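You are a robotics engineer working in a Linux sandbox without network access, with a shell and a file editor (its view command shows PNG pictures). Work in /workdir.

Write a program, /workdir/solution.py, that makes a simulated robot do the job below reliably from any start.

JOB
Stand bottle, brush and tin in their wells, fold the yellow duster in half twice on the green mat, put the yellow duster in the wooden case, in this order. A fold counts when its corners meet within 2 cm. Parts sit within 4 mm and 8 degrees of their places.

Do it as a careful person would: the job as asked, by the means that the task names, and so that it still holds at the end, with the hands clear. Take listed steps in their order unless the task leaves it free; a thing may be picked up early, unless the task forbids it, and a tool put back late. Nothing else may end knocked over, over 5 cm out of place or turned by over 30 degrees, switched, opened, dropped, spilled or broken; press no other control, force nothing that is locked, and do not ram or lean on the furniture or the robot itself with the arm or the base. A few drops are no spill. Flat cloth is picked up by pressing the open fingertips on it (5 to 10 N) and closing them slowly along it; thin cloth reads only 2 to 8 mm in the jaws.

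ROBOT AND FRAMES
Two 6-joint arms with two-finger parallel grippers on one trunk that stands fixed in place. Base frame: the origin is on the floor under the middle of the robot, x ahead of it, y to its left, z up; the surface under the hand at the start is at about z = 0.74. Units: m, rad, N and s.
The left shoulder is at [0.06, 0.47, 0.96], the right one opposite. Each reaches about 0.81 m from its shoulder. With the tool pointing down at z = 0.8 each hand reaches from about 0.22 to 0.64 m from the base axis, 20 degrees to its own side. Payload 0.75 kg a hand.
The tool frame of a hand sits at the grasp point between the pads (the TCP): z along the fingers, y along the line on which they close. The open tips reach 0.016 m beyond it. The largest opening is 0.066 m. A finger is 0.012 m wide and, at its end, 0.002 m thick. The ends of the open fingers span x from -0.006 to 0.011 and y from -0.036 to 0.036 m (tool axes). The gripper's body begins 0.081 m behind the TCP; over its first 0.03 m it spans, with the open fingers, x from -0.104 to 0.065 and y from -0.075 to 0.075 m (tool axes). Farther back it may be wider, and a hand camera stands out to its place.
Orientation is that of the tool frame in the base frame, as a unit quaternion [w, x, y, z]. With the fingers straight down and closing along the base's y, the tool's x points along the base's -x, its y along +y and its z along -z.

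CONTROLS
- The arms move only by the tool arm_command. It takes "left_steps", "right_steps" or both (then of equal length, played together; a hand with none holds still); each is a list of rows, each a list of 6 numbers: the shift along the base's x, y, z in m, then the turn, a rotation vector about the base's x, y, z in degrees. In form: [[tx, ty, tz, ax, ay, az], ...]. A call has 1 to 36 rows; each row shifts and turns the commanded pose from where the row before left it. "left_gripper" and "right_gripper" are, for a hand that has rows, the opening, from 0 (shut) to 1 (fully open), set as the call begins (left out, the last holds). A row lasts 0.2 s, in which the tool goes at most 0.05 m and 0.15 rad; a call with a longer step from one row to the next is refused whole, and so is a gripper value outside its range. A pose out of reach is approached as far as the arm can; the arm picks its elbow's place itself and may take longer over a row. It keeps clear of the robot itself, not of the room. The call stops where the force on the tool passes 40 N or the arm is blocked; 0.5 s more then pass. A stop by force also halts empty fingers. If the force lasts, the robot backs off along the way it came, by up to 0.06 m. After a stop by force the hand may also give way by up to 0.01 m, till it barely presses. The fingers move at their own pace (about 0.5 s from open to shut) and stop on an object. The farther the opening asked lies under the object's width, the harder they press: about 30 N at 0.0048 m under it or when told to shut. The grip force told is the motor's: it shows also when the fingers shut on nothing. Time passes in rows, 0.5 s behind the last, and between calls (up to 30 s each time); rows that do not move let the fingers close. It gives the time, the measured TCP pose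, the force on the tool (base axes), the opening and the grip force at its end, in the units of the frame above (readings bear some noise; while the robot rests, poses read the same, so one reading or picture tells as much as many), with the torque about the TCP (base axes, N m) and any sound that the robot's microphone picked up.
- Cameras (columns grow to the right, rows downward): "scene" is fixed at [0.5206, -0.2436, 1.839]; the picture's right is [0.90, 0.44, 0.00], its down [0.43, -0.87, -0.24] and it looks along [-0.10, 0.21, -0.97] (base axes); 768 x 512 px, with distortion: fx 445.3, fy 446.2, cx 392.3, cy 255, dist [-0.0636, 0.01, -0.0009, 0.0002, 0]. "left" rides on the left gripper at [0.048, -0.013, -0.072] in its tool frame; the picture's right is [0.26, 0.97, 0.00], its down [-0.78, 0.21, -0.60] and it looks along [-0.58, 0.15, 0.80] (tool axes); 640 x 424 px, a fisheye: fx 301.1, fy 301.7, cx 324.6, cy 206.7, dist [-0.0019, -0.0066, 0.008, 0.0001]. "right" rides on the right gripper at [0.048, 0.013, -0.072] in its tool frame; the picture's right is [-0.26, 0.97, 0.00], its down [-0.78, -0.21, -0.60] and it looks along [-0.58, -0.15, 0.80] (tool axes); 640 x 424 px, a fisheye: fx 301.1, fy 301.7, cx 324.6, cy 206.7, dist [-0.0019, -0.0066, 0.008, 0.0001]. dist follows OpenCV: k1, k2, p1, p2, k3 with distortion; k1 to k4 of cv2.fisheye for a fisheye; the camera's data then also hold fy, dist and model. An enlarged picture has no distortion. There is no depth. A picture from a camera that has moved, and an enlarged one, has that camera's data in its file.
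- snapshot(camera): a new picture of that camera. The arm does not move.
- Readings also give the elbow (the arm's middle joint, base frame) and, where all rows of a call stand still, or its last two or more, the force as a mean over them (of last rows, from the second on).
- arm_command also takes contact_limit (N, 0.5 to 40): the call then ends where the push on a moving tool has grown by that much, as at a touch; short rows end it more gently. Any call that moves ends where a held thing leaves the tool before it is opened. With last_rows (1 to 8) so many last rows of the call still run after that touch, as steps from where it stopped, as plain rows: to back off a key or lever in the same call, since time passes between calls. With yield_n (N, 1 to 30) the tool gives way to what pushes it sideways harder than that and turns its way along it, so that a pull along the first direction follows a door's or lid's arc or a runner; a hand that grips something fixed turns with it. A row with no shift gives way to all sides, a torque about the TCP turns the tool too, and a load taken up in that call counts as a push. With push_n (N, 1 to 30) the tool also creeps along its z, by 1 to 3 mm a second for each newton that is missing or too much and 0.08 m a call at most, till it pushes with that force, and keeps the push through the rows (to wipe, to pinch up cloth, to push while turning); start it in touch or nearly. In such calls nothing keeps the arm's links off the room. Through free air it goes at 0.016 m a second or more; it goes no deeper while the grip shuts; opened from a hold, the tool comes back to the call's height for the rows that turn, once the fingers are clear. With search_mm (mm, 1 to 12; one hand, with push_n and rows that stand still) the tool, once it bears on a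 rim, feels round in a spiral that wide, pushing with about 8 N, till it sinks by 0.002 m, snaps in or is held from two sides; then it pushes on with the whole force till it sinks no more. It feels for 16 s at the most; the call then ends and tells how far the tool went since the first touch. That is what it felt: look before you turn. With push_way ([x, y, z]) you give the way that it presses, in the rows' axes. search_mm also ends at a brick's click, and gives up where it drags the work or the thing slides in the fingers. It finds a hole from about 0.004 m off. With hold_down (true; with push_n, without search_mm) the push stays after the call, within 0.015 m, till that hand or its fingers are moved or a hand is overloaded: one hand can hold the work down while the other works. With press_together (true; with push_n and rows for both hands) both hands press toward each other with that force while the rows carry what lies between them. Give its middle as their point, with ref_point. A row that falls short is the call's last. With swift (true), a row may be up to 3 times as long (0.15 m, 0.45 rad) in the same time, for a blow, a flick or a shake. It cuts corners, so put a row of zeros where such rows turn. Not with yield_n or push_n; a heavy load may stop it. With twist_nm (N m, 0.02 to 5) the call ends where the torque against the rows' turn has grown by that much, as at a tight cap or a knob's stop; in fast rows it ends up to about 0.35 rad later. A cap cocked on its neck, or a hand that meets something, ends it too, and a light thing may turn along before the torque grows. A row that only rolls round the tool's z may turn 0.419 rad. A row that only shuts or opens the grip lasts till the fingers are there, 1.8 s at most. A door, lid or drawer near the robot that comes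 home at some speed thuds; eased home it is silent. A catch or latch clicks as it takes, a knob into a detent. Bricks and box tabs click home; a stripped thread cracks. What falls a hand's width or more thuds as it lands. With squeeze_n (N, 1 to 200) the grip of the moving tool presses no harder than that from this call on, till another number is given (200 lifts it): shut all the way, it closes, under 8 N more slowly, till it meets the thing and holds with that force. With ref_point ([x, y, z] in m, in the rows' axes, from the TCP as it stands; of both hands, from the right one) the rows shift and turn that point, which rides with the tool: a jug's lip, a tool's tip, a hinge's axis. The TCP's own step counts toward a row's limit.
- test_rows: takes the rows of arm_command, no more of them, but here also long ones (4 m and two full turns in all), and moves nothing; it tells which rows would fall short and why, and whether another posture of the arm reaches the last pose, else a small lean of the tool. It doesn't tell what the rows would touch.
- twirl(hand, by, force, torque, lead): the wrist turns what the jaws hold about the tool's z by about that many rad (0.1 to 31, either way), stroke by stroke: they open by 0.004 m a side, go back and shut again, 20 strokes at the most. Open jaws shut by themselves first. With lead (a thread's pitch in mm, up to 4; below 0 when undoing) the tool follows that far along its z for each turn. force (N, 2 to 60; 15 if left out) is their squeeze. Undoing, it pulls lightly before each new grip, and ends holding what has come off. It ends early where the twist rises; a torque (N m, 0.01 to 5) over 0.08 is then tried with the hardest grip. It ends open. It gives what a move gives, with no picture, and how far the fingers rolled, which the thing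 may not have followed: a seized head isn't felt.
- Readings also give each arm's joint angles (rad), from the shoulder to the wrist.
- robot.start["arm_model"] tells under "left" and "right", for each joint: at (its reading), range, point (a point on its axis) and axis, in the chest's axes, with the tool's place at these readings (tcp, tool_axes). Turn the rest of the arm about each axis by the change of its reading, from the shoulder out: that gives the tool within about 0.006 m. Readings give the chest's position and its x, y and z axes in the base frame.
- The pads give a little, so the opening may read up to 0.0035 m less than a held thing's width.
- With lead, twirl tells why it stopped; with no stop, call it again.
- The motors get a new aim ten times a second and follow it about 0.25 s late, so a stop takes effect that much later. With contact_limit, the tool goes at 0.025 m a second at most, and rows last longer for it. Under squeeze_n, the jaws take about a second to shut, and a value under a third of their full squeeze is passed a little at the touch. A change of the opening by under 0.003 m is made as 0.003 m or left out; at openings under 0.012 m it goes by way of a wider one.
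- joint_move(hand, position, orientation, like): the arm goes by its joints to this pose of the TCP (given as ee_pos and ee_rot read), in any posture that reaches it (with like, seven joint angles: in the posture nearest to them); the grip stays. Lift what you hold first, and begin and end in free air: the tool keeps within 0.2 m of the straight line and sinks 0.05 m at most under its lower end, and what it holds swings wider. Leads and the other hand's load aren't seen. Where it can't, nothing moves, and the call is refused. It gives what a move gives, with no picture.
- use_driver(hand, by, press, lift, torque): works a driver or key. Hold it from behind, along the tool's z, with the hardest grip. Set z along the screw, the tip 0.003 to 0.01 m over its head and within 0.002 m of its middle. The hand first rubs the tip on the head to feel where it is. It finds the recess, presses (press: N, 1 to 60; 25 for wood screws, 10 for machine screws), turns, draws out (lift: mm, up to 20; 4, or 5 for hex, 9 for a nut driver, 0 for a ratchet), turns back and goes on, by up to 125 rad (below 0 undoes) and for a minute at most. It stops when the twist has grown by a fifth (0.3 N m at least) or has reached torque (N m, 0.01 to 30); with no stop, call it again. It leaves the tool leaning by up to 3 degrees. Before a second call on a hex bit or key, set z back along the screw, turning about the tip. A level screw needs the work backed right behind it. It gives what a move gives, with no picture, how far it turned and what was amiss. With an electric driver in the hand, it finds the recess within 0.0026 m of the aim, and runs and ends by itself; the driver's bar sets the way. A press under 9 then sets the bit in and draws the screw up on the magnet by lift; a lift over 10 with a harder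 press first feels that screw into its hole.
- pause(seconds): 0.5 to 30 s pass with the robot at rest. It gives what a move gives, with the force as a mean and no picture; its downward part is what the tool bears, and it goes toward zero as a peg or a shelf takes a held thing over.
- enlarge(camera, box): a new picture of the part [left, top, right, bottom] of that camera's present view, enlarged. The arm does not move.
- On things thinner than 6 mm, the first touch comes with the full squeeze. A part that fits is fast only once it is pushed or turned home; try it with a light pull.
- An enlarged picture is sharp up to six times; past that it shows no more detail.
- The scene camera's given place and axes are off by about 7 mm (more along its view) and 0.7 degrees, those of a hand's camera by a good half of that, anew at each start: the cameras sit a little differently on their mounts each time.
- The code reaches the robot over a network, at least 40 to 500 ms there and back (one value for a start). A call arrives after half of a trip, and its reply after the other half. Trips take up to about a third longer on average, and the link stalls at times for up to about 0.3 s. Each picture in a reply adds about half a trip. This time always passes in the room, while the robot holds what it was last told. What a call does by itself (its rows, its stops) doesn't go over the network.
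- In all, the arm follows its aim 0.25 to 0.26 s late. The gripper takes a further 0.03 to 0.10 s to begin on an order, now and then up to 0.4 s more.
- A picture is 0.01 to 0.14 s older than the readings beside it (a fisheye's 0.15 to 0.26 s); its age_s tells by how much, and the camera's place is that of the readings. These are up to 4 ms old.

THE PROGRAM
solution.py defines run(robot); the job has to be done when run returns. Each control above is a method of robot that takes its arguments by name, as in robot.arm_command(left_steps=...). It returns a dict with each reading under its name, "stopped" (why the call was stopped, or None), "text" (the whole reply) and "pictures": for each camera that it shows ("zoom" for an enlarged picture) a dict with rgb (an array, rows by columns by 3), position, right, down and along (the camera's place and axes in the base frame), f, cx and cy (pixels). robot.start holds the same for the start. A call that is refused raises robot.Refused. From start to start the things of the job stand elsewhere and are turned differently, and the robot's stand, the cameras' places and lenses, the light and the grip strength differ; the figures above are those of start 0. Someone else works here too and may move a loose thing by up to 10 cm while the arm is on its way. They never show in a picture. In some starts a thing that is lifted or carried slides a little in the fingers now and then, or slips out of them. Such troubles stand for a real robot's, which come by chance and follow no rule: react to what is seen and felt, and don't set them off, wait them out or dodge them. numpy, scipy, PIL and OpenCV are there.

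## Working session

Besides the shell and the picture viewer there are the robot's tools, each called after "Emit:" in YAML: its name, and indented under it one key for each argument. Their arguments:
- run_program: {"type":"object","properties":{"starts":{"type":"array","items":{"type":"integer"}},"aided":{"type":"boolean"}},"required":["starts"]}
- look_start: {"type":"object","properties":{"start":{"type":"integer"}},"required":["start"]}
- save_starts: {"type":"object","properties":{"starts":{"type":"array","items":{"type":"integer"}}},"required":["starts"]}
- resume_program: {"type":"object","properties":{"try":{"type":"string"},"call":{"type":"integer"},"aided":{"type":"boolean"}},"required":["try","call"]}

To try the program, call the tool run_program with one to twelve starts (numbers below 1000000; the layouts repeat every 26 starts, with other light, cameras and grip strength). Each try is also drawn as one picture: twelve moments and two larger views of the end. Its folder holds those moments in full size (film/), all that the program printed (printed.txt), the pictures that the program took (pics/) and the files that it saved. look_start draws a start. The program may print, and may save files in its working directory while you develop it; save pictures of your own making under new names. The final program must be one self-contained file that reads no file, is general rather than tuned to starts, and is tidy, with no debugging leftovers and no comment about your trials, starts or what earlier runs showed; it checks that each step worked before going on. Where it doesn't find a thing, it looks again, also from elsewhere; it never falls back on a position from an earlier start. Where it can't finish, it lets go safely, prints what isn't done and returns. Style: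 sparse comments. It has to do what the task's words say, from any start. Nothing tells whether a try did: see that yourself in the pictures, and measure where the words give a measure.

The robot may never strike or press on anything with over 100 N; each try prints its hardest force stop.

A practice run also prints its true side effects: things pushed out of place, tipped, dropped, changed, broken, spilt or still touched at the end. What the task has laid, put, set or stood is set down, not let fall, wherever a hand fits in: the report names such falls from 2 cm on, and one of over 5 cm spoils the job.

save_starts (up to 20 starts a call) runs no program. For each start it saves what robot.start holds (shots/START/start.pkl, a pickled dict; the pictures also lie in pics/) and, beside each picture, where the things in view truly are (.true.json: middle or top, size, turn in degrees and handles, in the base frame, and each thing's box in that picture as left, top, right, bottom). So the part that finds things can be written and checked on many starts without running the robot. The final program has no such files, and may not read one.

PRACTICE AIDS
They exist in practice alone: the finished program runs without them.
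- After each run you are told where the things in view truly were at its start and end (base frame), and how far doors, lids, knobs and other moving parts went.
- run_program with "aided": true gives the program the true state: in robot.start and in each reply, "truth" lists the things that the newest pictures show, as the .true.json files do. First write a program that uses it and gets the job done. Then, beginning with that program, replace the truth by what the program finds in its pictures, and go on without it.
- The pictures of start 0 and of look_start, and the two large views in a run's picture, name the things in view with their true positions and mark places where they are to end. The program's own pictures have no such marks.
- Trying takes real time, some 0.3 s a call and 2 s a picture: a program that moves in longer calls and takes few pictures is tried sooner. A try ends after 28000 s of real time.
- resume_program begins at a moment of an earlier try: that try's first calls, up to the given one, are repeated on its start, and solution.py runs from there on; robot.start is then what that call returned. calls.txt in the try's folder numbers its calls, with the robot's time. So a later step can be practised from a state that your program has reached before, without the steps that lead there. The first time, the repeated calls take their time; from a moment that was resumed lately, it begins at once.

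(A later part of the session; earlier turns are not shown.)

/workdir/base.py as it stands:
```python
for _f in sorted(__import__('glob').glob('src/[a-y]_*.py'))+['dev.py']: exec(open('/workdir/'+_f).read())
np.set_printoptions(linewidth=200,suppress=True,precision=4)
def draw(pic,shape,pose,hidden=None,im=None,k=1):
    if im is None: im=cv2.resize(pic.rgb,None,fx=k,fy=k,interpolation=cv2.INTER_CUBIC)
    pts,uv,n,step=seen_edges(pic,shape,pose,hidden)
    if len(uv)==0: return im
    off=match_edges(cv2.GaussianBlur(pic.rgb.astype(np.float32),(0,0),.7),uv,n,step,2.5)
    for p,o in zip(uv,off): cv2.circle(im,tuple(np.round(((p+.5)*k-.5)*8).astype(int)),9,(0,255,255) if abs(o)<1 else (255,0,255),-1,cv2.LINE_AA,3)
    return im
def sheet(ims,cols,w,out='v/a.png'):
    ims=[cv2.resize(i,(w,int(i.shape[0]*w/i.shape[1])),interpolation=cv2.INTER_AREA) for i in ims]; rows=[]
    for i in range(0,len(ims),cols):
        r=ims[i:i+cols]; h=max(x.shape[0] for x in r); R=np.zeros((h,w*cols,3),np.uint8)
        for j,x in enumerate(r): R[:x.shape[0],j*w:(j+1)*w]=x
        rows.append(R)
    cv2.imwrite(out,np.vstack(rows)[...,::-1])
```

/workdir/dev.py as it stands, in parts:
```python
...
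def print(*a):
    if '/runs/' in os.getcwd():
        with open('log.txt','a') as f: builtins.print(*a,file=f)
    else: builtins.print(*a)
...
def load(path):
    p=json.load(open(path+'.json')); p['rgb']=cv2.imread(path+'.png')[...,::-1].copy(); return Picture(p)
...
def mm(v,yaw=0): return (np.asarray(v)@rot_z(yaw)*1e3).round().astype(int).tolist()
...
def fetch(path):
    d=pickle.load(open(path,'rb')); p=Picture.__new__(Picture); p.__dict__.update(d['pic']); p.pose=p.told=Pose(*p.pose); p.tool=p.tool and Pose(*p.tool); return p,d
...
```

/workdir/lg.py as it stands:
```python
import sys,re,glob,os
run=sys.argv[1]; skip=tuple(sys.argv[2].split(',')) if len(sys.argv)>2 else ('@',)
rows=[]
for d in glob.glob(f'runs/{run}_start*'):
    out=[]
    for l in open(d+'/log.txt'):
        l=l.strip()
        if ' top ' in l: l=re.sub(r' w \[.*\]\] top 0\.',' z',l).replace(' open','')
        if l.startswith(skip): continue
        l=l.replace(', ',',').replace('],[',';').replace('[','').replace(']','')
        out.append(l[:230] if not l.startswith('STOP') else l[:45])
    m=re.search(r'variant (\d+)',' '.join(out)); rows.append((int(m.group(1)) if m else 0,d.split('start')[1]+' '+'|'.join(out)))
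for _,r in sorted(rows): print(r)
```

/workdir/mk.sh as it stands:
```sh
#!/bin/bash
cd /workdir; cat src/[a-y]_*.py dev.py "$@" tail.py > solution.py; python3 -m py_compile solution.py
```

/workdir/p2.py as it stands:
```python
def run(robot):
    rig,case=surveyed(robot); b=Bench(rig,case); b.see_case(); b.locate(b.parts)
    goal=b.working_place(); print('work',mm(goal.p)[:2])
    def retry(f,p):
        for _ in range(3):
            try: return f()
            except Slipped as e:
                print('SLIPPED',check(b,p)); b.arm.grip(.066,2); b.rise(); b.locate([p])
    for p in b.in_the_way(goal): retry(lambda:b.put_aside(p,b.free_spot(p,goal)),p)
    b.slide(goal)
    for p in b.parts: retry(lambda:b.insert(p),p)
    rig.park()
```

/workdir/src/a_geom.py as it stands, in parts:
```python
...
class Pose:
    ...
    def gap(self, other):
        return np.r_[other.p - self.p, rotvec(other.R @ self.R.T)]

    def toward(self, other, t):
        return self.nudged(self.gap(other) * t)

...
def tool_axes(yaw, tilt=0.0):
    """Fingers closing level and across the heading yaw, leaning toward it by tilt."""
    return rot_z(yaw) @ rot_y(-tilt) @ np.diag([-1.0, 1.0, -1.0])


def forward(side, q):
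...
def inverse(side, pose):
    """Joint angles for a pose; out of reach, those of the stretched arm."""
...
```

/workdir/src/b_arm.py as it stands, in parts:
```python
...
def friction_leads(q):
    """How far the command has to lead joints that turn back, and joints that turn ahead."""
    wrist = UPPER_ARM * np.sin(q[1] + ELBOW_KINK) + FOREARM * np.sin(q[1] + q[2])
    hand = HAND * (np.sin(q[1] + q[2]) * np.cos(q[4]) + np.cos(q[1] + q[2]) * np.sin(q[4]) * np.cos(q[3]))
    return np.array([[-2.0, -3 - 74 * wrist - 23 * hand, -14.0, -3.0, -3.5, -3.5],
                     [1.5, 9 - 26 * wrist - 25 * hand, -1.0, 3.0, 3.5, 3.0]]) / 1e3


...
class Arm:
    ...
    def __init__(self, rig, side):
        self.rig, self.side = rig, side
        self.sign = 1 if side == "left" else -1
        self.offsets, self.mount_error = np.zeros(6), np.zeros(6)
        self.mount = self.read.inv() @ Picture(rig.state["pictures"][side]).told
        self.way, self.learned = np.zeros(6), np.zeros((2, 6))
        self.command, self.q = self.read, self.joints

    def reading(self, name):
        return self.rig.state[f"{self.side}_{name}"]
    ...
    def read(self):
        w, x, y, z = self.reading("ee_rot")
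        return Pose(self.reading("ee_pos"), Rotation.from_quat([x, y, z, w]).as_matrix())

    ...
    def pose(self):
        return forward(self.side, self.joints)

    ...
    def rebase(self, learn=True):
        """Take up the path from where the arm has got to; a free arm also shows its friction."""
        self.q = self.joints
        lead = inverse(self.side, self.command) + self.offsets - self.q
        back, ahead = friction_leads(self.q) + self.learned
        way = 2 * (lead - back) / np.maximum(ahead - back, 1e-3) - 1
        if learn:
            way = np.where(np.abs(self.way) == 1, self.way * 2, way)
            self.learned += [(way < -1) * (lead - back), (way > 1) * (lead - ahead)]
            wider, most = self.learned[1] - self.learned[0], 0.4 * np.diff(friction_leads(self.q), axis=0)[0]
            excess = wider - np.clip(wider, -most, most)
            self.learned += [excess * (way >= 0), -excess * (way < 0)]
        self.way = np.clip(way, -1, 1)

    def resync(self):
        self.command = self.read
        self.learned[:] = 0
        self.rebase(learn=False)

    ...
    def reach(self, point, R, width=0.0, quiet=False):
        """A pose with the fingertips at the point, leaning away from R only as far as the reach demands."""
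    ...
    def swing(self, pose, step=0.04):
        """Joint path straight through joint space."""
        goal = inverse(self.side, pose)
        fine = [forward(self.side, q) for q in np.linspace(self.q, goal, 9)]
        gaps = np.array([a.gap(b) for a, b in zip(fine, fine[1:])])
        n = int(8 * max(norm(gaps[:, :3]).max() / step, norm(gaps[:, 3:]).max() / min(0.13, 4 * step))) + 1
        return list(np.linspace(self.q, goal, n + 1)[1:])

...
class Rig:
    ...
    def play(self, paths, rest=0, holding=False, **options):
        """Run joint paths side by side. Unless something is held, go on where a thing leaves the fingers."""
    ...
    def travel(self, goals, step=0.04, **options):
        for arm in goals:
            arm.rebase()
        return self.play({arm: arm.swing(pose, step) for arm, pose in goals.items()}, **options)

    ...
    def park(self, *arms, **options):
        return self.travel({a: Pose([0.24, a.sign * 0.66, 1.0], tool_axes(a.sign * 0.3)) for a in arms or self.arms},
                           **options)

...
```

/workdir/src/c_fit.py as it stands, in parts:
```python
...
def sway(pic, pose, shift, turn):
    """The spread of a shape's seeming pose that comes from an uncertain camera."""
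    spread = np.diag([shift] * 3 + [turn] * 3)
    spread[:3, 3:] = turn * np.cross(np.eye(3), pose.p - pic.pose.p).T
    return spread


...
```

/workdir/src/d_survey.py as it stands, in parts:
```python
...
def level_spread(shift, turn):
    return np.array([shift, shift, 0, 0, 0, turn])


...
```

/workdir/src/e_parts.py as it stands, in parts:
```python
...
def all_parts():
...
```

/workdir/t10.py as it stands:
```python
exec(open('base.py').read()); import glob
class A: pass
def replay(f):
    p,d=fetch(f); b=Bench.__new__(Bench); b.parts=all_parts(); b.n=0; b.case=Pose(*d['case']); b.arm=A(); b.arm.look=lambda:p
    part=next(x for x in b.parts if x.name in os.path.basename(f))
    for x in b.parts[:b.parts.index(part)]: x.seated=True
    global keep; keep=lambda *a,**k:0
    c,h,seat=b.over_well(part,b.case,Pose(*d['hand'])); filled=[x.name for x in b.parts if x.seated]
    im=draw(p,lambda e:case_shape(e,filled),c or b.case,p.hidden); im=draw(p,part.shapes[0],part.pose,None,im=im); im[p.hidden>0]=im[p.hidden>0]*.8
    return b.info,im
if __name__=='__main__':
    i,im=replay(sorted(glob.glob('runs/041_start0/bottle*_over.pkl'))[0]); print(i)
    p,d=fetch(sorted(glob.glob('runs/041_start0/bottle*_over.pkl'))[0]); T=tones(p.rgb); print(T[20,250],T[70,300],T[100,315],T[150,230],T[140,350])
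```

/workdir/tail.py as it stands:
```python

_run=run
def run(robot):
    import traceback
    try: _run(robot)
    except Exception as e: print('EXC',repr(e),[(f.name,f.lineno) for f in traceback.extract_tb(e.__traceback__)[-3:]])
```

Emit:
run_program:
  starts: [24]
  aided: true

```text
start 24: the program ran to its end; ended at 259 s after 93 calls; force stops 0; side effects: none; picture: runs/043_start24/film.png
truly, at the start (base frame, m): fluid bottle middle [0.459, 0.168, 0.782], turned -23.0 degrees; record brush middle [0.287, 0.098, 0.759], turned 39.0 degrees; putty tin middle [0.569, 0.225, 0.757], turned 11.0 degrees; yellow duster middle [0.531, -0.314, 0.74], its own corners [[0.424, -0.145, 0.741], [0.379, -0.431, 0.741], [0.629, -0.476, 0.741], [0.674, -0.19, 0.743]], 100% lying open; green mat top [0.435, -0.13, 0.74], turned 90.0 degrees; wooden case top [0.496, 0.01, 0.745], turned -90.0 degrees; wooden case middle [0.525, 0.01, 0.755], turned -90.0 degrees
truly, at the end (base frame, m): fluid bottle middle [0.459, 0.168, 0.782], turned -23.0 degrees; record brush middle [0.287, 0.098, 0.759], turned 39.0 degrees; putty tin middle [0.569, 0.225, 0.757], turned 11.0 degrees; yellow duster middle [0.531, -0.314, 0.74], its own corners [[0.424, -0.145, 0.741], [0.379, -0.431, 0.741], [0.629, -0.476, 0.741], [0.674, -0.19, 0.743]], 100% lying open; green mat top [0.435, -0.13, 0.74], turned 90.0 degrees; wooden case top [0.496, 0.01, 0.745], turned -90.0 degrees; wooden case middle [0.525, 0.01, 0.755], turned -90.0 degrees; switch spacer middle [0.475, -0.768, 0.807], turned -90.0 degrees; switch spacer middle [0.475, -0.768, 0.783], turned -90.0 degrees; green wafer middle [0.475, -0.8, 0.795], turned -90.0 degrees; switch spacer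 middle [0.475, -0.832, 0.807], turned -90.0 degrees; selector base middle [0.475, -0.8, 0.8], turned -90.0 degrees; scrap tray middle [0.49, -0.6, 0.752], turned -90.0 degrees
```

```bash
cd /workdir; cat runs/043_start24/log.txt | tr -s ' '
```

```text
down [ 0. 9.422 41.751 0. -51.173 0. ]
asis mean [ -7.5 -24.4 63.2 1.7 -46.8 -15.6] sd [1.1 4. 9.3 1.4 7.1 1.3] xyz sd [0.6 0.5 0.8] creep [-0.8 0. 3.6 3.6 -1.9 -1.1]
long mean [ -7.7 -26.3 67.3 2.5 -50. -13.5] sd [0.9 4. 6.3 1.5 4.4 2.4] xyz sd [0.2 0.5 1.2] creep [ 1.1 -1.5 6.6 -0.9 -3.3 1.2]
slow mean [ -8. -23.2 64.3 2.7 -49. -15.8] sd [1.1 3. 7.7 2.4 4.9 2.9] xyz sd [0.6 0.5 1. ] creep [-0.4 -1.4 8. 1.8 -5.8 -0.6]
fast mean [ -8.7 -23.8 67. 6.2 -53. -16.9] sd [0.7 3.8 6.4 1.7 4.7 1.4] xyz sd [0.7 0.4 0.9] creep [ 0.2 2.8 -2. 0. 3.7 -1.7]
vert mean [ -6.7 -25.5 69.4 5.9 -53.8 -12.5] sd [0.8 4.1 8.2 1.5 5.6 2.6] xyz sd [0.4 0.6 0.2] creep [-0.1 6.1 -1.8 0.1 0.2 -0.1]
down [ 0. 22.169 21.831 0. -44. -0. ]
asis mean [ 0.4 15.7 -41.1 1.3 37.9 4.9] sd [1.5 1.7 3. 1.4 3.1 2.5] xyz sd [0.3 0.6 0.3] creep [-0.1 1.7 0.1 0.2 2.3 -0.2]
long mean [ 0.5 15.7 -42.3 0.2 42.2 5.1] sd [1.1 2.3 4.3 2.2 3.6 2.3] xyz sd [0.4 0.5 0.6] creep [ 1.1 0.9 2.2 -2. -1. 1.6]
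slow mean [ 1.6 19.2 -44.8 -2.1 40.5 7.6] sd [0.8 1.9 4.8 3.1 5.8 2.8] xyz sd [0.3 0.3 0.9] creep [ 0.9 2.2 2.5 -1.7 1.3 1.3]
fast mean [ 0.4 15.4 -36.5 -1.6 31.7 4.7] sd [1. 2.5 4.7 1.4 2.8 1.5] xyz sd [0.7 0.4 0.5] creep [ 0.7 5.1 -1.1 0.5 5.9 0.6]
vert mean [ 0.9 18. -39.6 1.9 35.3 2.1] sd [1.1 2.8 4.1 1.4 3.7 3.6] xyz sd [0.5 0.5 0.5] creep [-0.2 2.9 -1.9 0.2 3. -1.6]
```

```bash
cd /workdir; cat > e30.py <<'E'
def run(robot):
    rig=Rig(robot); arm=rig.left
    def show(t):
        print(t,'cmd-read',np.round(arm.read.gap(arm.command)*1e3,1),'aim-pose',np.round(arm.pose.gap(arm.aim)[:3]*1e3,1),'way',arm.way.round(1),'learned',np.round(arm.learned.mean(0)*1e3))
        x=rig.state['text']; print('   ',[l[:300] for l in x.split('\n') if not l.startswith(('left_','right_','t:','chest'))])
    H=Pose([.35,.25,.95],tool_axes(-.6))
    for t,P in (('H',H),('park',None),('H',H),('P1',Pose([.45,.035,.86],tool_axes(-.8))),('H',H),('P1low',Pose([.45,.035,.80],tool_axes(-.8))),('H',H),('P2',Pose([.45,.11,.86],tool_axes(-1.57))),('H',H)):
        arm.rebase(learn=False)
        if P is None: P=Pose([0.24, 0.66, 1.0], tool_axes(0.3))
        rig.play({arm:arm.swing(P)},1); show(t)
E
./mk.sh e30.py
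```

```text
(no output)
```

Emit:
run_program:
  starts: [24]
  aided: true

```text
start 24: the program ran to its end; ended at 26 s after 9 calls; force stops 0; side effects: none; picture: runs/044_start24/film.png
truly, at the start (base frame, m): fluid bottle middle [0.459, 0.168, 0.782], turned -23.0 degrees; record brush middle [0.287, 0.098, 0.759], turned 39.0 degrees; putty tin middle [0.569, 0.225, 0.757], turned 11.0 degrees; yellow duster middle [0.531, -0.314, 0.74], its own corners [[0.424, -0.145, 0.741], [0.379, -0.431, 0.741], [0.629, -0.476, 0.741], [0.674, -0.19, 0.743]], 100% lying open; green mat top [0.435, -0.13, 0.74], turned 90.0 degrees; wooden case top [0.496, 0.01, 0.745], turned -90.0 degrees; wooden case middle [0.525, 0.01, 0.755], turned -90.0 degrees
truly, at the end (base frame, m): fluid bottle middle [0.459, 0.168, 0.782], turned -23.0 degrees; record brush middle [0.287, 0.098, 0.759], turned 39.0 degrees; putty tin middle [0.569, 0.225, 0.757], turned 11.0 degrees; yellow duster middle [0.531, -0.314, 0.74], its own corners [[0.424, -0.145, 0.741], [0.379, -0.431, 0.741], [0.629, -0.476, 0.741], [0.674, -0.19, 0.743]], 100% lying open; green mat top [0.435, -0.13, 0.74], turned 90.0 degrees; wooden case top [0.496, 0.01, 0.745], turned -90.0 degrees; wooden case middle [0.525, 0.01, 0.755], turned -90.0 degrees
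```

```bash
cd /workdir; cat runs/044_start24/log.txt | tr -s ' '
```

```text
H cmd-read [ -0.3 0.4 1.2 3.2 -29.8 0.9] aim-pose [ -1.2 1.1 -10. ] way [ 1. -1. 1. -0.9 -1. 1. ] learned [0. 0. 0. 0. 0. 0.]
 ["left joints allow a turn about the tool's z of: [2.967, -2.967]"]
park cmd-read [-1.9 -1.3 -5. 30.2 4.7 1. ] aim-pose [ -0.2 -1. -11.1] way [ 1. -1. 1. 1. 1. 1.] learned [0. 0. 0. 0. 0. 0.]
 ["left joints allow a turn about the tool's z of: [2.443, -3.491]"]
H cmd-read [ 4. -4.6 -5.5 8.4 -15. -2.7] aim-pose [ 0.2 -1.5 -9.6] way [-1. 1. -1. 1. -1. -1.] learned [0. 0. 0. 0. 0. 0.]
 ["left joints allow a turn about the tool's z of: [2.967, -2.967]"]
P1 cmd-read [ 2.5 -4. -1.5 9.1 -23.8 -1. ] aim-pose [ 1. -1.5 -9.3] way [-1. 1. -1. 1. 1. -1.] learned [0. 0. 0. 0. 0. 0.]
 ["left joints allow a turn about the tool's z of: [2.967, -2.967]"]
H cmd-read [ 0.3 0.3 1. 2.9 -27.4 3.5] aim-pose [ -1.3 0.1 -10.2] way [ 1. -1. 1. 1. -1. -1.] learned [0. 0. 0. 0. 0. 0.]
 ["left joints allow a turn about the tool's z of: [2.967, -2.967]"]
P1low cmd-read [ 2.1 -3.8 -2. 7.9 -21.1 0.4] aim-pose [ 0. -0.6 -9.8] way [-1. 1. -1. 1. 1. -1.] learned [0. 0. 0. 0. 0. 0.]
 ["left joints allow a turn about the tool's z of: [2.967, -2.967]"]
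H cmd-read [ 0.9 0.6 1.7 2.9 -27.3 5.4] aim-pose [-0.7 0.4 -9.5] way [ 1. -1. 1. 1. -1. -1.] learned [0. 0. 0. 0. 0. 0.]
 ["left joints allow a turn about the tool's z of: [2.967, -2.967]"]
P2 cmd-read [ 3.3 -3.1 -1.4 1.6 -34.4 -4.9] aim-pose [ 0.9 -0.2 -8. ] way [-1. 1. -1. 1. 1. 1.] learned [0. 0. 0. 0. 0. 0.]
 ["left joints allow a turn about the tool's z of: [2.094, -3.84]"]
H cmd-read [ 1.2 1.1 1.9 2.8 -27.3 9.8] aim-pose [-0.4 0.9 -9.3] way [ 1. -1. 1. 1. -1. -1.] learned [0. 0. 0. 0. 0. 0.]
 ["left joints allow a turn about the tool's z of: [2.967, -2.967]"]
```

```bash
cd /workdir; python3 - <<'E'
import pickle
exec(open('base.py').read())
for s in range(0,26,2):
    d=pickle.load(open(f'shots/{s}/start.pkl','rb')); print(s,d['left_ee_pos'],d['left_ee_rot'],d['right_ee_pos'],d['right_ee_rot'])
E
grep -l friction_leads old/* old/*/* 2>/dev/null | head; ls old | tr '\n' ' '
```

```text
0 [0.3505, 0.2293, 1.074] [-0.003, 0.001, 1.0, 0.005] [0.3442, -0.0816, 1.0022] [-0.004, -0.001, 1.0, -0.006]
2 [0.232, 0.7877, 0.979] [-0.006, 0.0, 1.0, -0.009] [0.2887, -0.0302, 1.0625] [-0.003, -0.002, 1.0, -0.006]
4 [0.2877, 0.7525, 1.0037] [-0.01, 0.0, 1.0, -0.013] [0.3467, -0.0721, 1.0342] [-0.004, -0.001, 1.0, -0.005]
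6 [0.3463, 0.6904, 0.9652] [-0.016, 0.0, 1.0, -0.01] [0.3061, -0.178, 1.0726] [-0.004, 0.0, 1.0, -0.004]
8 [0.3796, 0.3077, 0.9989] [-0.005, 0.0, 1.0, 0.002] [0.2892, -0.0148, 1.047] [-0.004, -0.001, 1.0, -0.006]
10 [0.4597, 0.3483, 0.9841] [-0.005, 0.001, 1.0, 0.001] [0.2887, -0.0259, 1.0414] [-0.003, -0.002, 1.0, -0.005]
12 [0.2991, 0.7443, 1.034] [-0.012, 0.0, 1.0, -0.013] [0.34, -0.099, 1.0326] [-0.004, 0.0, 1.0, -0.005]
14 [0.3735, 0.1889, 1.0106] [-0.004, 0.001, 1.0, 0.004] [0.3134, -0.1651, 1.0747] [-0.003, 0.0, 1.0, -0.004]
16 [0.2957, 0.7469, 1.0364] [-0.013, -0.001, 1.0, -0.013] [0.3365, -0.1108, 1.0377] [-0.004, -0.001, 1.0, -0.005]
18 [0.3259, 0.7144, 0.9605] [-0.015, 0.0, 1.0, -0.013] [0.3281, -0.133, 1.0017] [-0.003, -0.001, 1.0, -0.005]
20 [0.3914, 0.2299, 1.0263] [-0.004, 0.0, 1.0, 0.004] [0.3284, -0.1325, 1.0335] [-0.004, 0.0, 1.0, -0.005]
22 [0.3573, 0.2175, 1.0446] [-0.005, -0.001, 1.0, 0.003] [0.3518, -0.0368, 0.9954] [-0.003, -0.001, 1.0, -0.006]
24 [0.3441, 0.0838, 1.0267] [-0.004, 0.001, 1.0, 0.007] [0.3828, -0.1684, 0.9905] [-0.004, -0.001, 1.0, -0.004]
old/src_034/b_arm.py
bx.sh cl.py cl2.py cl3.py cl4.py cl5.py cl6.py cl7.py cl8.py cl9.py cm.py e1.py e10.py e11.py e12.py e13.py e14.py e15.py e16.py e17.py e18.py e19.py e2.py e20.py e21.py e22.py e23.py e24.py e25.py e26.py e3.py e4.py e5.py e6.py e7.py e8.py e9.py src_034 t1.py t10.py t11.py t12.py t13.py t14.py t15.py t16.py t17.py t18.py t19.py t2.py t20.py t21.py t22.py t23.py t24.py t25.py t26.py t27.py t28.py t3.py t4.py t5.py t6.py t7.py t8.py t9.py 
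```

```bash
cd /workdir; python3 - <<'E'
s=open('src/b_arm.py').read()
s=s.replace('''        self.command, self.q = self.read, self.joints

''','''        self.command, self.q, self.rests = self.read, self.joints, 0

''')
s=s.replace('''        self.q = self.joints
        lead = inverse(self.side, self.command) + self.offsets - self.q
        back, ahead = friction_leads(self.q) + self.learned
''','''        self.q = self.joints
        back, ahead = friction_leads(self.q)
        if learn and np.abs(self.way[1:3]).min() == 1:
            self.rests += 1
            due = forward(self.side, self.q - self.offsets + back + (ahead - back) * (self.way + 1) / 2)
            self.command = self.command.toward(due, 1 / self.rests)
        lead = inverse(self.side, self.command) + self.offsets - self.q
        back, ahead = np.array([back, ahead]) + self.learned
''')
s=s.replace('''        self.command = self.read
        self.learned[:] = 0
''','''        self.command, self.rests = self.read, 1
        self.learned[:] = 0
''')
open('src/b_arm.py','w').write(s)
E
cat > e30.py <<'E'
def run(robot):
    rig=Rig(robot); rig.park(); rng=np.random.default_rng(0)
    for k in range(14):
        P={a:a.reach(np.array([rng.uniform(.28,.55),a.sign*rng.uniform(.12,.5),rng.uniform(.86,1)]),tool_axes(rng.uniform(-1.2,.5)*a.sign,rng.uniform(-.1,.4))) for a in rig.arms}
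        rig.travel(P,rest=1)
        print(*[(mm(a.pose.gap(P[a])),mm(a.learned.mean(0)[:3])) if 0 else (np.round(a.pose.gap(P[a])*1e3).astype(int).tolist(),mm(a.learned.mean(0)[:3])) for a in rig.arms])
E
./mk.sh e30.py
```

```text
(no output)
```

Emit:
run_program:
  starts: [24,16]
  aided: true

```text
start 24: the program ran to its end; ended at 48 s after 15 calls; force stops 0; side effects: none; picture: runs/045_start24/film.png
truly, at the start (base frame, m): fluid bottle middle [0.459, 0.168, 0.782], turned -23.0 degrees; record brush middle [0.287, 0.098, 0.759], turned 39.0 degrees; putty tin middle [0.569, 0.225, 0.757], turned 11.0 degrees; yellow duster middle [0.531, -0.314, 0.74], its own corners [[0.424, -0.145, 0.741], [0.379, -0.431, 0.741], [0.629, -0.476, 0.741], [0.674, -0.19, 0.743]], 100% lying open; green mat top [0.435, -0.13, 0.74], turned 90.0 degrees; wooden case top [0.496, 0.01, 0.745], turned -90.0 degrees; wooden case middle [0.525, 0.01, 0.755], turned -90.0 degrees
truly, at the end (base frame, m): fluid bottle middle [0.459, 0.168, 0.782], turned -23.0 degrees; record brush middle [0.287, 0.098, 0.759], turned 39.0 degrees; putty tin middle [0.569, 0.225, 0.757], turned 11.0 degrees; yellow duster middle [0.531, -0.314, 0.74], its own corners [[0.424, -0.145, 0.741], [0.379, -0.431, 0.741], [0.629, -0.476, 0.741], [0.674, -0.19, 0.743]], 100% lying open; green mat top [0.435, -0.13, 0.74], turned 90.0 degrees; wooden case top [0.496, 0.01, 0.745], turned -90.0 degrees; scrap tray middle [0.49, -0.6, 0.752], turned -90.0 degrees; switch spacer middle [0.475, -0.768, 0.807], turned -90.0 degrees; switch spacer middle [0.475, -0.768, 0.783], turned -90.0 degrees; wooden case middle [0.525, 0.01, 0.755], turned -90.0 degrees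; green wafer middle [0.475, -0.8, 0.795], turned -90.0 degrees; selector base middle [0.475, -0.8, 0.8], turned -90.0 degrees; switch spacer middle [0.475, -0.832, 0.807], turned -90.0 degrees

start 16: the program ran to its end; ended at 44 s after 15 calls; force stops 0; side effects: none; picture: runs/045_start16/film.png
truly, at the start (base frame, m): fluid bottle middle [0.301, 0.289, 0.782], turned -12.0 degrees; record brush middle [0.623, 0.305, 0.759], turned -163.0 degrees; putty tin middle [0.323, 0.181, 0.757], turned 95.0 degrees; yellow duster middle [0.532, -0.204, 0.74], its own corners [[0.409, -0.048, 0.741], [0.394, -0.337, 0.741], [0.647, -0.355, 0.741], [0.662, -0.067, 0.743]], 100% lying open; green mat top [0.435, -0.03, 0.74], turned 90.0 degrees; wooden case top [0.496, 0.11, 0.745], turned -90.0 degrees; wooden case middle [0.525, 0.11, 0.755], turned -90.0 degrees
truly, at the end (base frame, m): fluid bottle middle [0.301, 0.289, 0.782], turned -12.0 degrees; record brush middle [0.623, 0.305, 0.759], turned -163.0 degrees; putty tin middle [0.323, 0.181, 0.757], turned 95.0 degrees; yellow duster middle [0.532, -0.204, 0.74], its own corners [[0.409, -0.048, 0.741], [0.394, -0.337, 0.741], [0.647, -0.355, 0.741], [0.662, -0.067, 0.743]], 100% lying open; green mat top [0.435, -0.03, 0.74], turned 90.0 degrees; wooden case top [0.496, 0.11, 0.745], turned -90.0 degrees; scrap tray middle [0.49, -0.5, 0.752], turned -90.0 degrees; wooden case middle [0.525, 0.11, 0.755], turned -90.0 degrees; selector base middle [0.475, -0.7, 0.8], turned -90.0 degrees; burnt wafer middle [0.61, -0.71, 0.743], turned -98.0 degrees
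```

```bash
cd /workdir; cat runs/045_start*/log.txt | tr -d ' '
```

```text
([-1,-1,-3,-2,6,3],[0,0,0])([1,2,2,2,-8,7],[0,1,0])
([0,0,2,-4,-5,0],[0,2,0])([-2,-2,-1,-5,2,-1],[1,0,-1])
([0,1,0,0,-1,-1],[0,0,0])([1,-1,1,2,-1,3],[-1,-1,1])
([1,1,-1,4,6,3],[1,-1,2])([0,0,1,-2,-5,-1],[-3,0,-3])
([-1,1,-2,6,3,-5],[2,1,-1])([1,0,-1,4,5,-6],[0,-2,-2])
([0,0,2,0,0,1],[1,2,0])([-1,-1,-1,-2,3,6],[-3,0,-6])
([-1,0,0,-4,-5,-3],[0,2,-5])([0,-1,1,2,-4,-7],[-2,0,0])
([2,2,-1,-4,5,6],[-1,0,2])([0,1,0,-1,1,3],[-3,-3,2])
([-1,-2,1,6,-5,-4],[6,4,-2])([2,1,1,-3,-10,-1],[-2,-2,1])
([-1,1,1,-4,-4,4],[-3,3,-2])([0,0,0,-1,-2,2],[1,-1,-1])
([1,0,-1,5,7,-2],[1,0,1])([-2,-1,-1,-1,2,-4],[1,-2,2])
([-1,0,-2,5,0,3],[1,4,-6])([0,0,1,2,4,-4],[0,-4,6])
([1,0,0,-6,-4,0],[-2,4,-3])([0,0,-1,-2,0,5],[-1,-4,4])
([0,0,-1,-3,1,-3],[1,3,-2])([1,1,1,-2,2,-3],[0,-3,5])
([3,-1,5,-5,-5,1],[0,2,0])([1,0,1,5,-1,-1],[0,1,0])
([0,-1,-1,-7,1,-5],[1,1,-5])([1,-2,1,-2,-6,-3],[0,1,0])
([1,1,0,5,-3,1],[1,1,-4])([1,2,1,-1,-3,6],[-3,-1,-1])
([1,2,0,4,1,3],[1,0,-3])([-1,-1,0,-1,3,1],[3,-1,-2])
([0,0,0,-4,0,-1],[3,1,-3])([2,-1,-1,7,5,-8],[1,-1,-1])
([1,-1,1,0,0,-4],[3,1,-3])([-1,0,-1,-5,0,6],[-3,0,-2])
([-3,1,-3,-1,5,1],[2,3,-12])([0,0,1,0,-7,-3],[0,0,0])
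([1,0,-1,1,2,3],[2,1,5])([-1,-1,1,4,2,-1],[1,-2,2])
([1,0,4,0,-9,-3],[2,3,3])([1,1,-1,-1,-2,5],[-3,-3,3])
([1,0,1,2,-5,1],[1,-1,2])([0,1,1,2,-2,-2],[-2,-2,2])
([1,1,0,-2,1,-4],[0,-1,1])([0,0,-1,-2,-1,0],[-1,-2,1])
([-1,0,0,5,4,-2],[3,-1,1])([0,0,0,-2,2,0],[-1,-2,3])
([-1,-2,1,-7,4,2],[2,-1,1])([-1,0,-1,-1,-1,3],[0,-1,1])
([0,1,-1,4,0,4],[1,-1,0])([0,0,0,7,-4,0],[0,-3,5])
```

```bash
cd /workdir; ./mk.sh p2.py
```

```text
(no output)
```

Emit:
run_program:
  starts: [0,8,24]
  aided: true

```text
start 0: the program ran to its end; ended at 132 s after 87 calls; force stops 0; side effects: none; picture: runs/046_start0/film.png
truly, at the start (base frame, m): fluid bottle middle [0.514, 0.292, 0.782], turned -84.0 degrees; record brush middle [0.303, 0.301, 0.759], turned 68.0 degrees; putty tin middle [0.591, 0.306, 0.757], turned -131.0 degrees; yellow duster middle [0.525, -0.204, 0.74], its own corners [[0.407, -0.043, 0.741], [0.382, -0.331, 0.741], [0.634, -0.359, 0.741], [0.659, -0.071, 0.743]], 100% lying open; green mat top [0.435, -0.03, 0.74], turned 90.0 degrees; wooden case top [0.496, 0.11, 0.745], turned -90.0 degrees; wooden case middle [0.525, 0.11, 0.755], turned -90.0 degrees
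truly, at the end (base frame, m): fluid bottle middle [0.451, 0.182, 0.787], turned -114.0 degrees; record brush middle [0.365, 0.376, 0.759], turned 69.0 degrees; putty tin middle [0.591, 0.306, 0.757], turned -131.0 degrees; yellow duster middle [0.525, -0.204, 0.74], its own corners [[0.407, -0.043, 0.741], [0.382, -0.331, 0.741], [0.634, -0.359, 0.741], [0.659, -0.071, 0.743]], 100% lying open; green mat top [0.435, -0.03, 0.74], turned 90.0 degrees; wooden case top [0.323, 0.108, 0.745], turned -90.0 degrees; switch spacer middle [0.475, -0.668, 0.807], turned -90.0 degrees; switch spacer middle [0.475, -0.732, 0.807], turned -90.0 degrees; green wafer middle [0.475, -0.7, 0.795], turned -90.0 degrees; selector base middle [0.475, -0.7, 0.8], turned -90.0 degrees; scrap tray middle [0.49, -0.5, 0.752], turned -90.0 degrees; new wafer middle [0.45, -0.895, 0.765], turned -90.0 degrees

start 8: the program ran to its end; ended at 162 s after 133 calls; force stops 0; side effects: none; picture: runs/046_start8/film.png
truly, at the start (base frame, m): fluid bottle middle [0.702, 0.256, 0.782], turned 22.0 degrees; record brush middle [0.578, 0.409, 0.759], turned -168.0 degrees; putty tin middle [0.467, 0.426, 0.757], turned 88.0 degrees; yellow duster middle [0.501, -0.119, 0.74], its own corners [[0.337, -0.006, 0.741], [0.408, -0.287, 0.741], [0.655, -0.23, 0.741], [0.584, 0.051, 0.743]], 100% lying open; green mat top [0.435, 0.07, 0.74], turned 90.0 degrees; wooden case top [0.496, 0.21, 0.745], turned -90.0 degrees; wooden case middle [0.525, 0.21, 0.755], turned -90.0 degrees
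truly, at the end (base frame, m): fluid bottle middle [0.58, 0.319, 0.787], turned -9.0 degrees; record brush middle [0.578, 0.25, 0.764], turned 89.0 degrees; putty tin middle [0.578, 0.174, 0.762], turned 132.0 degrees; yellow duster middle [0.501, -0.119, 0.74], its own corners [[0.337, -0.006, 0.741], [0.408, -0.287, 0.741], [0.655, -0.23, 0.741], [0.584, 0.051, 0.743]], 100% lying open; green mat top [0.435, 0.07, 0.74], turned 90.0 degrees; wooden case top [0.453, 0.249, 0.745], turned -92.0 degrees; switch spacer middle [0.475, -0.632, 0.807], turned -90.0 degrees; green wafer middle [0.475, -0.6, 0.795], turned -90.0 degrees; switch spacer middle [0.475, -0.632, 0.783], turned -90.0 degrees; selector base middle [0.475, -0.6, 0.8], turned -90.0 degrees; new wafer middle [0.45, -0.795, 0.765], turned -90.0 degrees; scale plate middle [0.545, -0.795, 0.764], turned -90.0 degrees; parking board middle [0.55, -0.795, 0.751], turned -90.0 degrees; scrap tray middle [0.49, -0.4, 0.752], turned -90.0 degrees

start 24: the program ran to its end; ended at 76 s after 38 calls; force stops 0; side effects: none; picture: runs/046_start24/film.png
truly, at the start (base frame, m): fluid bottle middle [0.459, 0.168, 0.782], turned -23.0 degrees; record brush middle [0.287, 0.098, 0.759], turned 39.0 degrees; putty tin middle [0.569, 0.225, 0.757], turned 11.0 degrees; yellow duster middle [0.531, -0.314, 0.74], its own corners [[0.424, -0.145, 0.741], [0.379, -0.431, 0.741], [0.629, -0.476, 0.741], [0.674, -0.19, 0.743]], 100% lying open; green mat top [0.435, -0.13, 0.74], turned 90.0 degrees; wooden case top [0.496, 0.01, 0.745], turned -90.0 degrees; wooden case middle [0.525, 0.01, 0.755], turned -90.0 degrees
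truly, at the end (base frame, m): fluid bottle middle [0.459, 0.168, 0.782], turned -23.0 degrees; record brush middle [0.287, 0.098, 0.759], turned 39.0 degrees; putty tin middle [0.569, 0.225, 0.757], turned 11.0 degrees; yellow duster middle [0.531, -0.314, 0.74], its own corners [[0.424, -0.145, 0.741], [0.379, -0.431, 0.741], [0.629, -0.476, 0.741], [0.674, -0.19, 0.743]], 100% lying open; green mat top [0.435, -0.13, 0.74], turned 90.0 degrees; wooden case top [0.496, 0.01, 0.745], turned -90.0 degrees; switch spacer middle [0.475, -0.768, 0.807], turned -90.0 degrees; switch spacer middle [0.475, -0.768, 0.783], turned -90.0 degrees; green wafer middle [0.475, -0.8, 0.795], turned -90.0 degrees; switch spacer middle [0.475, -0.832, 0.807], turned -90.0 degrees; scrap tray middle [0.49, -0.6, 0.752], turned -90.0 degrees; selector base middle [0.475, -0.8, 0.8], turned -90.0 degrees
```

```bash
cd /workdir; python3 lg.py 046 case,work,wall,carried
```

```text
0 found brush None None|found brush (0.3,0.25) 313,295|bottle plan 1.19 tilt 0 -15 -45|see 0.48 1,2,0|shut 30.7 1,0,-3|3 0.5,-1.9,-17 -0.1,0.3,-18 0.8/0.7/72 T-1,-1,-180 drift 0.9,0.8,-10.5 left 0.7 T-2,-1,00|IN T-2,-1,00|brush plan 0.78 tilt 0 -112 -90|see 0.00 0,0,0|brush plan 0.78 tilt 0 69 -90|see 0.08 -5,-27,0|brush plan 0.78 tilt 0 69 -90|see 0.00 0,0,0|brush plan 0.78 tilt 0 69 -90|see 0.10 -5,-28,0|brush plan 0.78 tilt 0 69 -90|see 0.00 0,0,0|EXC Trouble('the brush could not be picked up') ('<lambda>',1621),('insert',1467),('take',1351)
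24 bottle plan 1.49 tilt 0 -30 -15|see 0.44 -3,2,0|bottle plan 1.49 tilt 0 -30 -15|see 0.44 -3,2,0|bottle plan 1.49 tilt 0 -30 -15|see 0.43 -3,2,0|bottle plan 1.49 tilt 0 -30 -15|see 0.43 -3,1,0|bottle plan 1.49 tilt 0 -30 -15|see 0.43 -3,2,0|EXC Trouble('the bottle could not be picked up') ('<lambda>',1619),('put_aside',1415),('take',1351)
8 bottle plan 1.22 tilt 32 -15 -46|shut 30.5 0,0,0|6 -1.2,-0.4,-18 1.9,0.1,-18 0.8/0.9/159 T1,1,-181 drift -0.2,0.4,-9.8 left -0.5 T1,0,01|IN T0,1,00|brush plan 0.75 tilt 0 12 -91|shut 29.0 1,0,-2|6 -0.7,0.4,-20 0.9,0.0,-17 0.9/0.9/91 T0,3,-171 drift 1.7,0.1,-4.1 left 7.2 T-2,1,-711|5 0.3,0.6,-12 0.5,0.3,-17 0.8/0.8/95 T0,3,-199 drift 0.3,0.0,-8.1 left 6.1 T-1,3,-99|2 -0.7,-1.9,-33 0.4,-0.1,-17 0.8/0.8/93 T1,4,-219 drift 1.1,0.2,-8.1 left 3.9 T0,4,-711|IN T0,3,-811|tin plan 0.38 tilt 0 0 44|shut 38.3 0,0,-2|5 -0.4,-1.0,-20 -0.4,0.1,-19 1.0/0.9/69 T0,2,-191 drift 0.2,0.1,-11.5 left -0.3 T0,2,01|IN T-2,-1,00
```

```bash
cd /workdir; ls runs/046_start0 runs/046_start8 | grep pkl | tr '\n' ' '; cat > t12.py <<'E'
exec(open('t10.py').read().split("if __name__")[0])
ims=[]
def see(f):
    p,d=fetch(f); part=next(x for x in all_parts() if x.name in os.path.basename(f)); near=Pose(*d['near'])
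    fit=part.fit(p,near,np.hstack([np.diag(level_spread(.007,.056)),sway(p,near,.003,.006)]))
    return draw(p,part.shapes[0],fit.pose,p.hidden)
if __name__=='__main__':
    ims=[see(sorted(glob.glob('runs/046_start0/brush*_see.pkl'))[k]) for k in (0,1)]+[see(sorted(glob.glob('runs/046_start24/bottle*_see.pkl'))[0])]
    fs=sorted(glob.glob('runs/046_start8/brush*_over.pkl'))
    ims+=[replay(fs[k])[1] for k in (5,6,10)]
    sheet(ims,3,640)
E
python3 t12.py
```

```text
bottle01_see.pkl bottle02_see.pkl bottle03_see.pkl bottle04_over.pkl bottle05_over.pkl bottle06_over.pkl brush07_see.pkl brush08_see.pkl brush09_see.pkl brush10_see.pkl brush11_see.pkl brush12_see.pkl locate(0.3, 0.25).pkl locateNone.pkl bottle01_see.pkl bottle02_see.pkl bottle03_see.pkl bottle04_over.pkl bottle05_over.pkl bottle06_over.pkl bottle07_over.pkl bottle08_over.pkl bottle09_over.pkl brush10_see.pkl brush11_see.pkl brush12_see.pkl brush13_over.pkl brush14_over.pkl brush15_over.pkl brush16_over.pkl brush17_over.pkl brush18_over.pkl brush19_over.pkl brush20_over.pkl brush21_over.pkl brush22_over.pkl brush23_over.pkl brush24_over.pkl brush25_over.pkl locateNone.pkl tin26_see.pkl tin27_see.pkl tin28_see.pkl tin29_over.pkl tin30_over.pkl tin31_over.pkl tin32_over.pkl tin33_over.pkl 
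```

View /workdir/v/a.png

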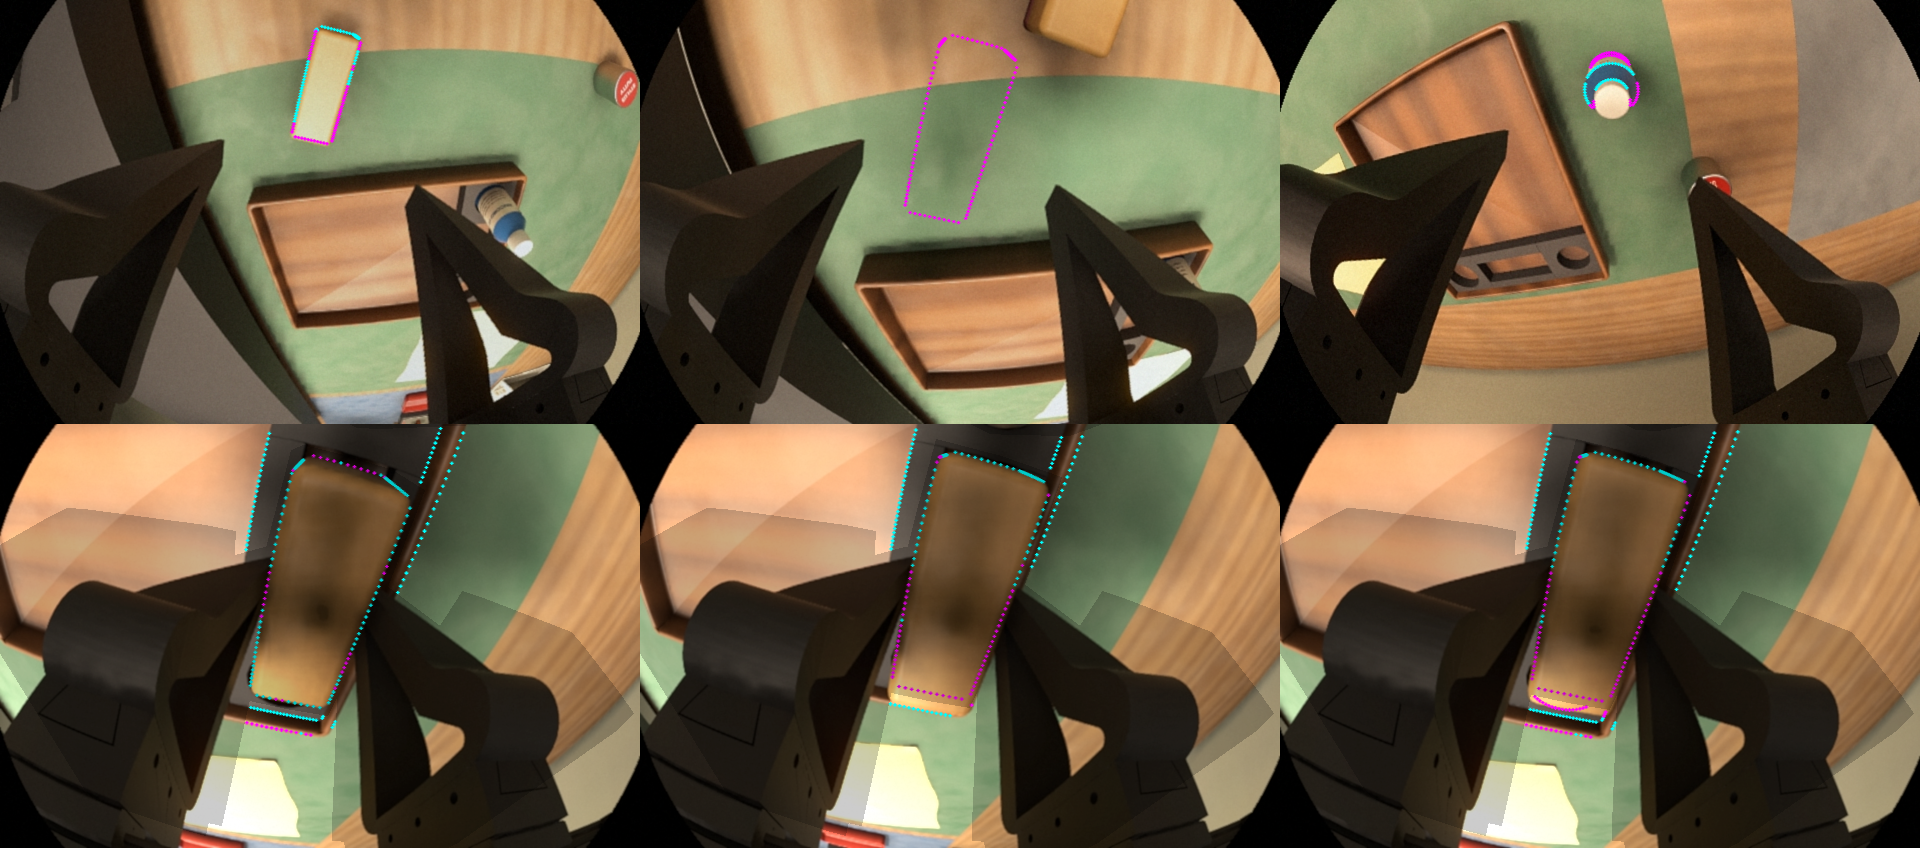

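```bash
cd /workdir; cat > t13.py <<'E'
exec(open('t12.py').read().split("if __name__")[0])
fs=sorted(glob.glob('runs/046_start0/brush*_see.pkl'))
ims=[]
for k in (2,3):
    p,d=fetch(fs[k]); print(d['near'][0]); ims+=[draw(p,brush_shape,Pose(*d['near']))]
p,d=fetch('runs/046_start0/locateNone.pkl'); ims+=[p.rgb]
sheet(ims,3,640)
E
python3 t13.py
```

```text
Traceback (most recent call last):
  File "/workdir/t13.py", line 1, in <module>
    exec(open('t12.py').read().split("if __name__")[0])
    ~~~~^^^^^^^^^^^^^^^^^^^^^^^^^^^^^^^^^^^^^^^^^^^^^^^
  File "<string>", line 1
    exec(open('t10.py').read().split("
                                     ^
SyntaxError: unterminated string literal (detected at line 1)
```

View /workdir/v/a.png

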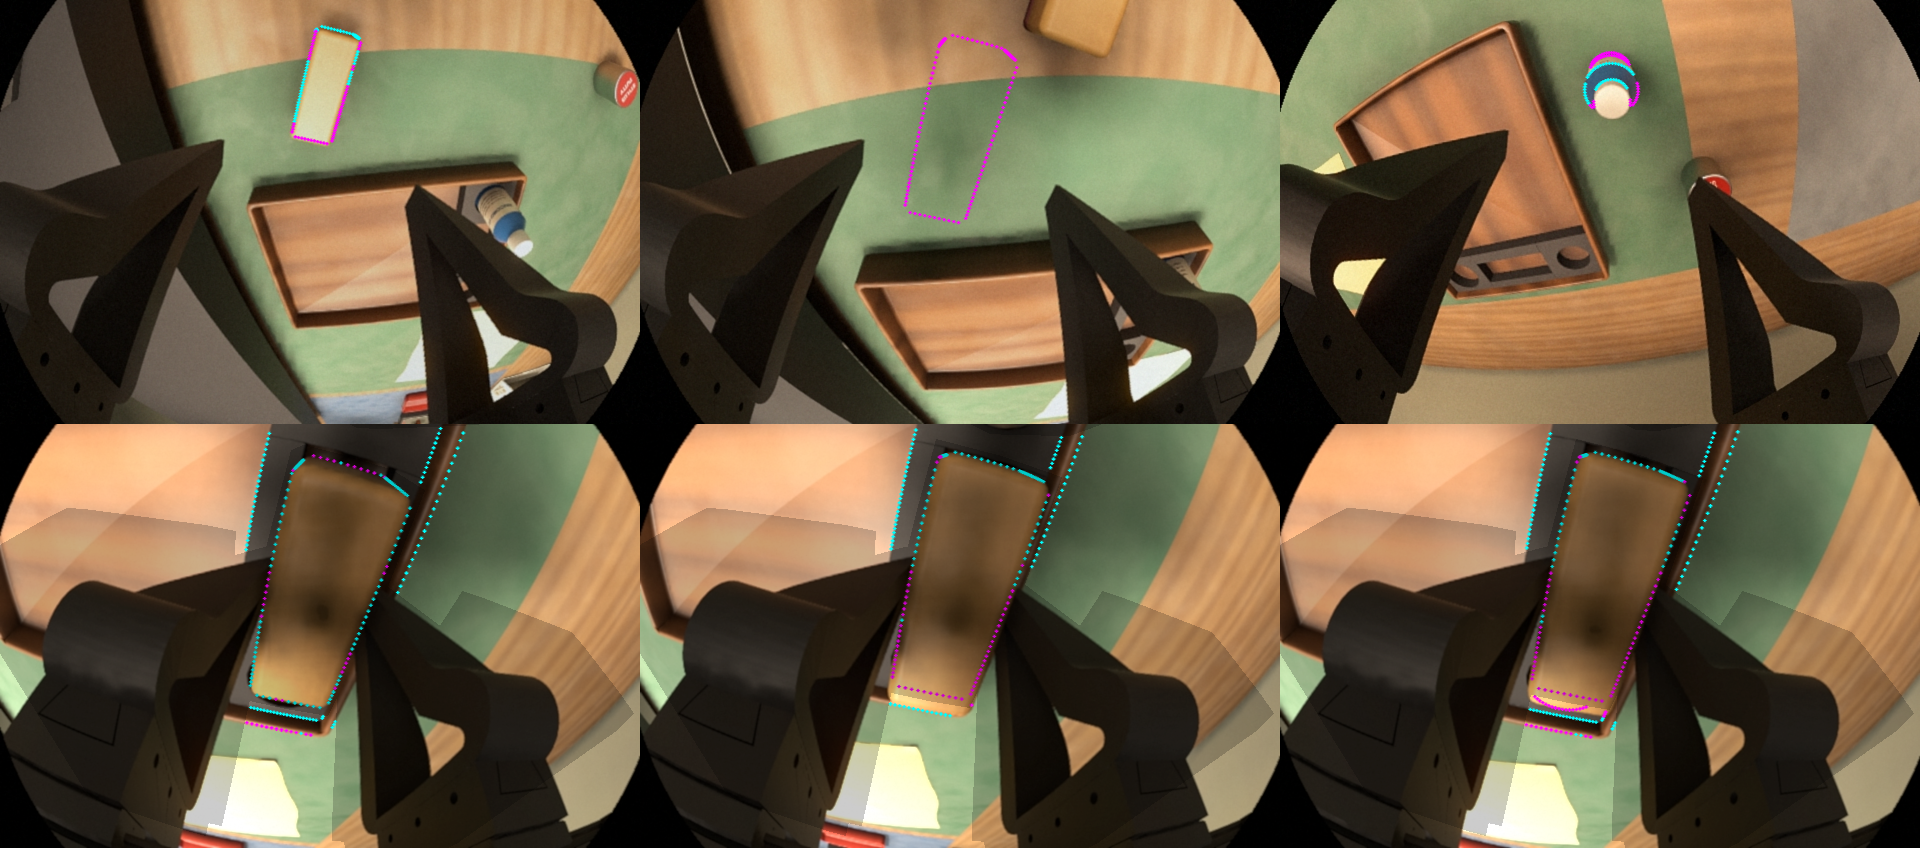

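```bash
cd /workdir; python3 - <<'E'
a=open('t10.py').read().split("if __name__")[0].split('\n',1)[1]
b=open('t12.py').read().split("\nif __name__")[0].split('\n',2)[2]
open('base.py','a').write('import glob\n'+a+b+'\n')
E
sed -i "1s/.*/exec(open('base.py').read())/" t13.py; python3 t13.py
```

```text
[0.3771 0.3682 0.74  ]
[0.3771 0.3681 0.74  ]
```

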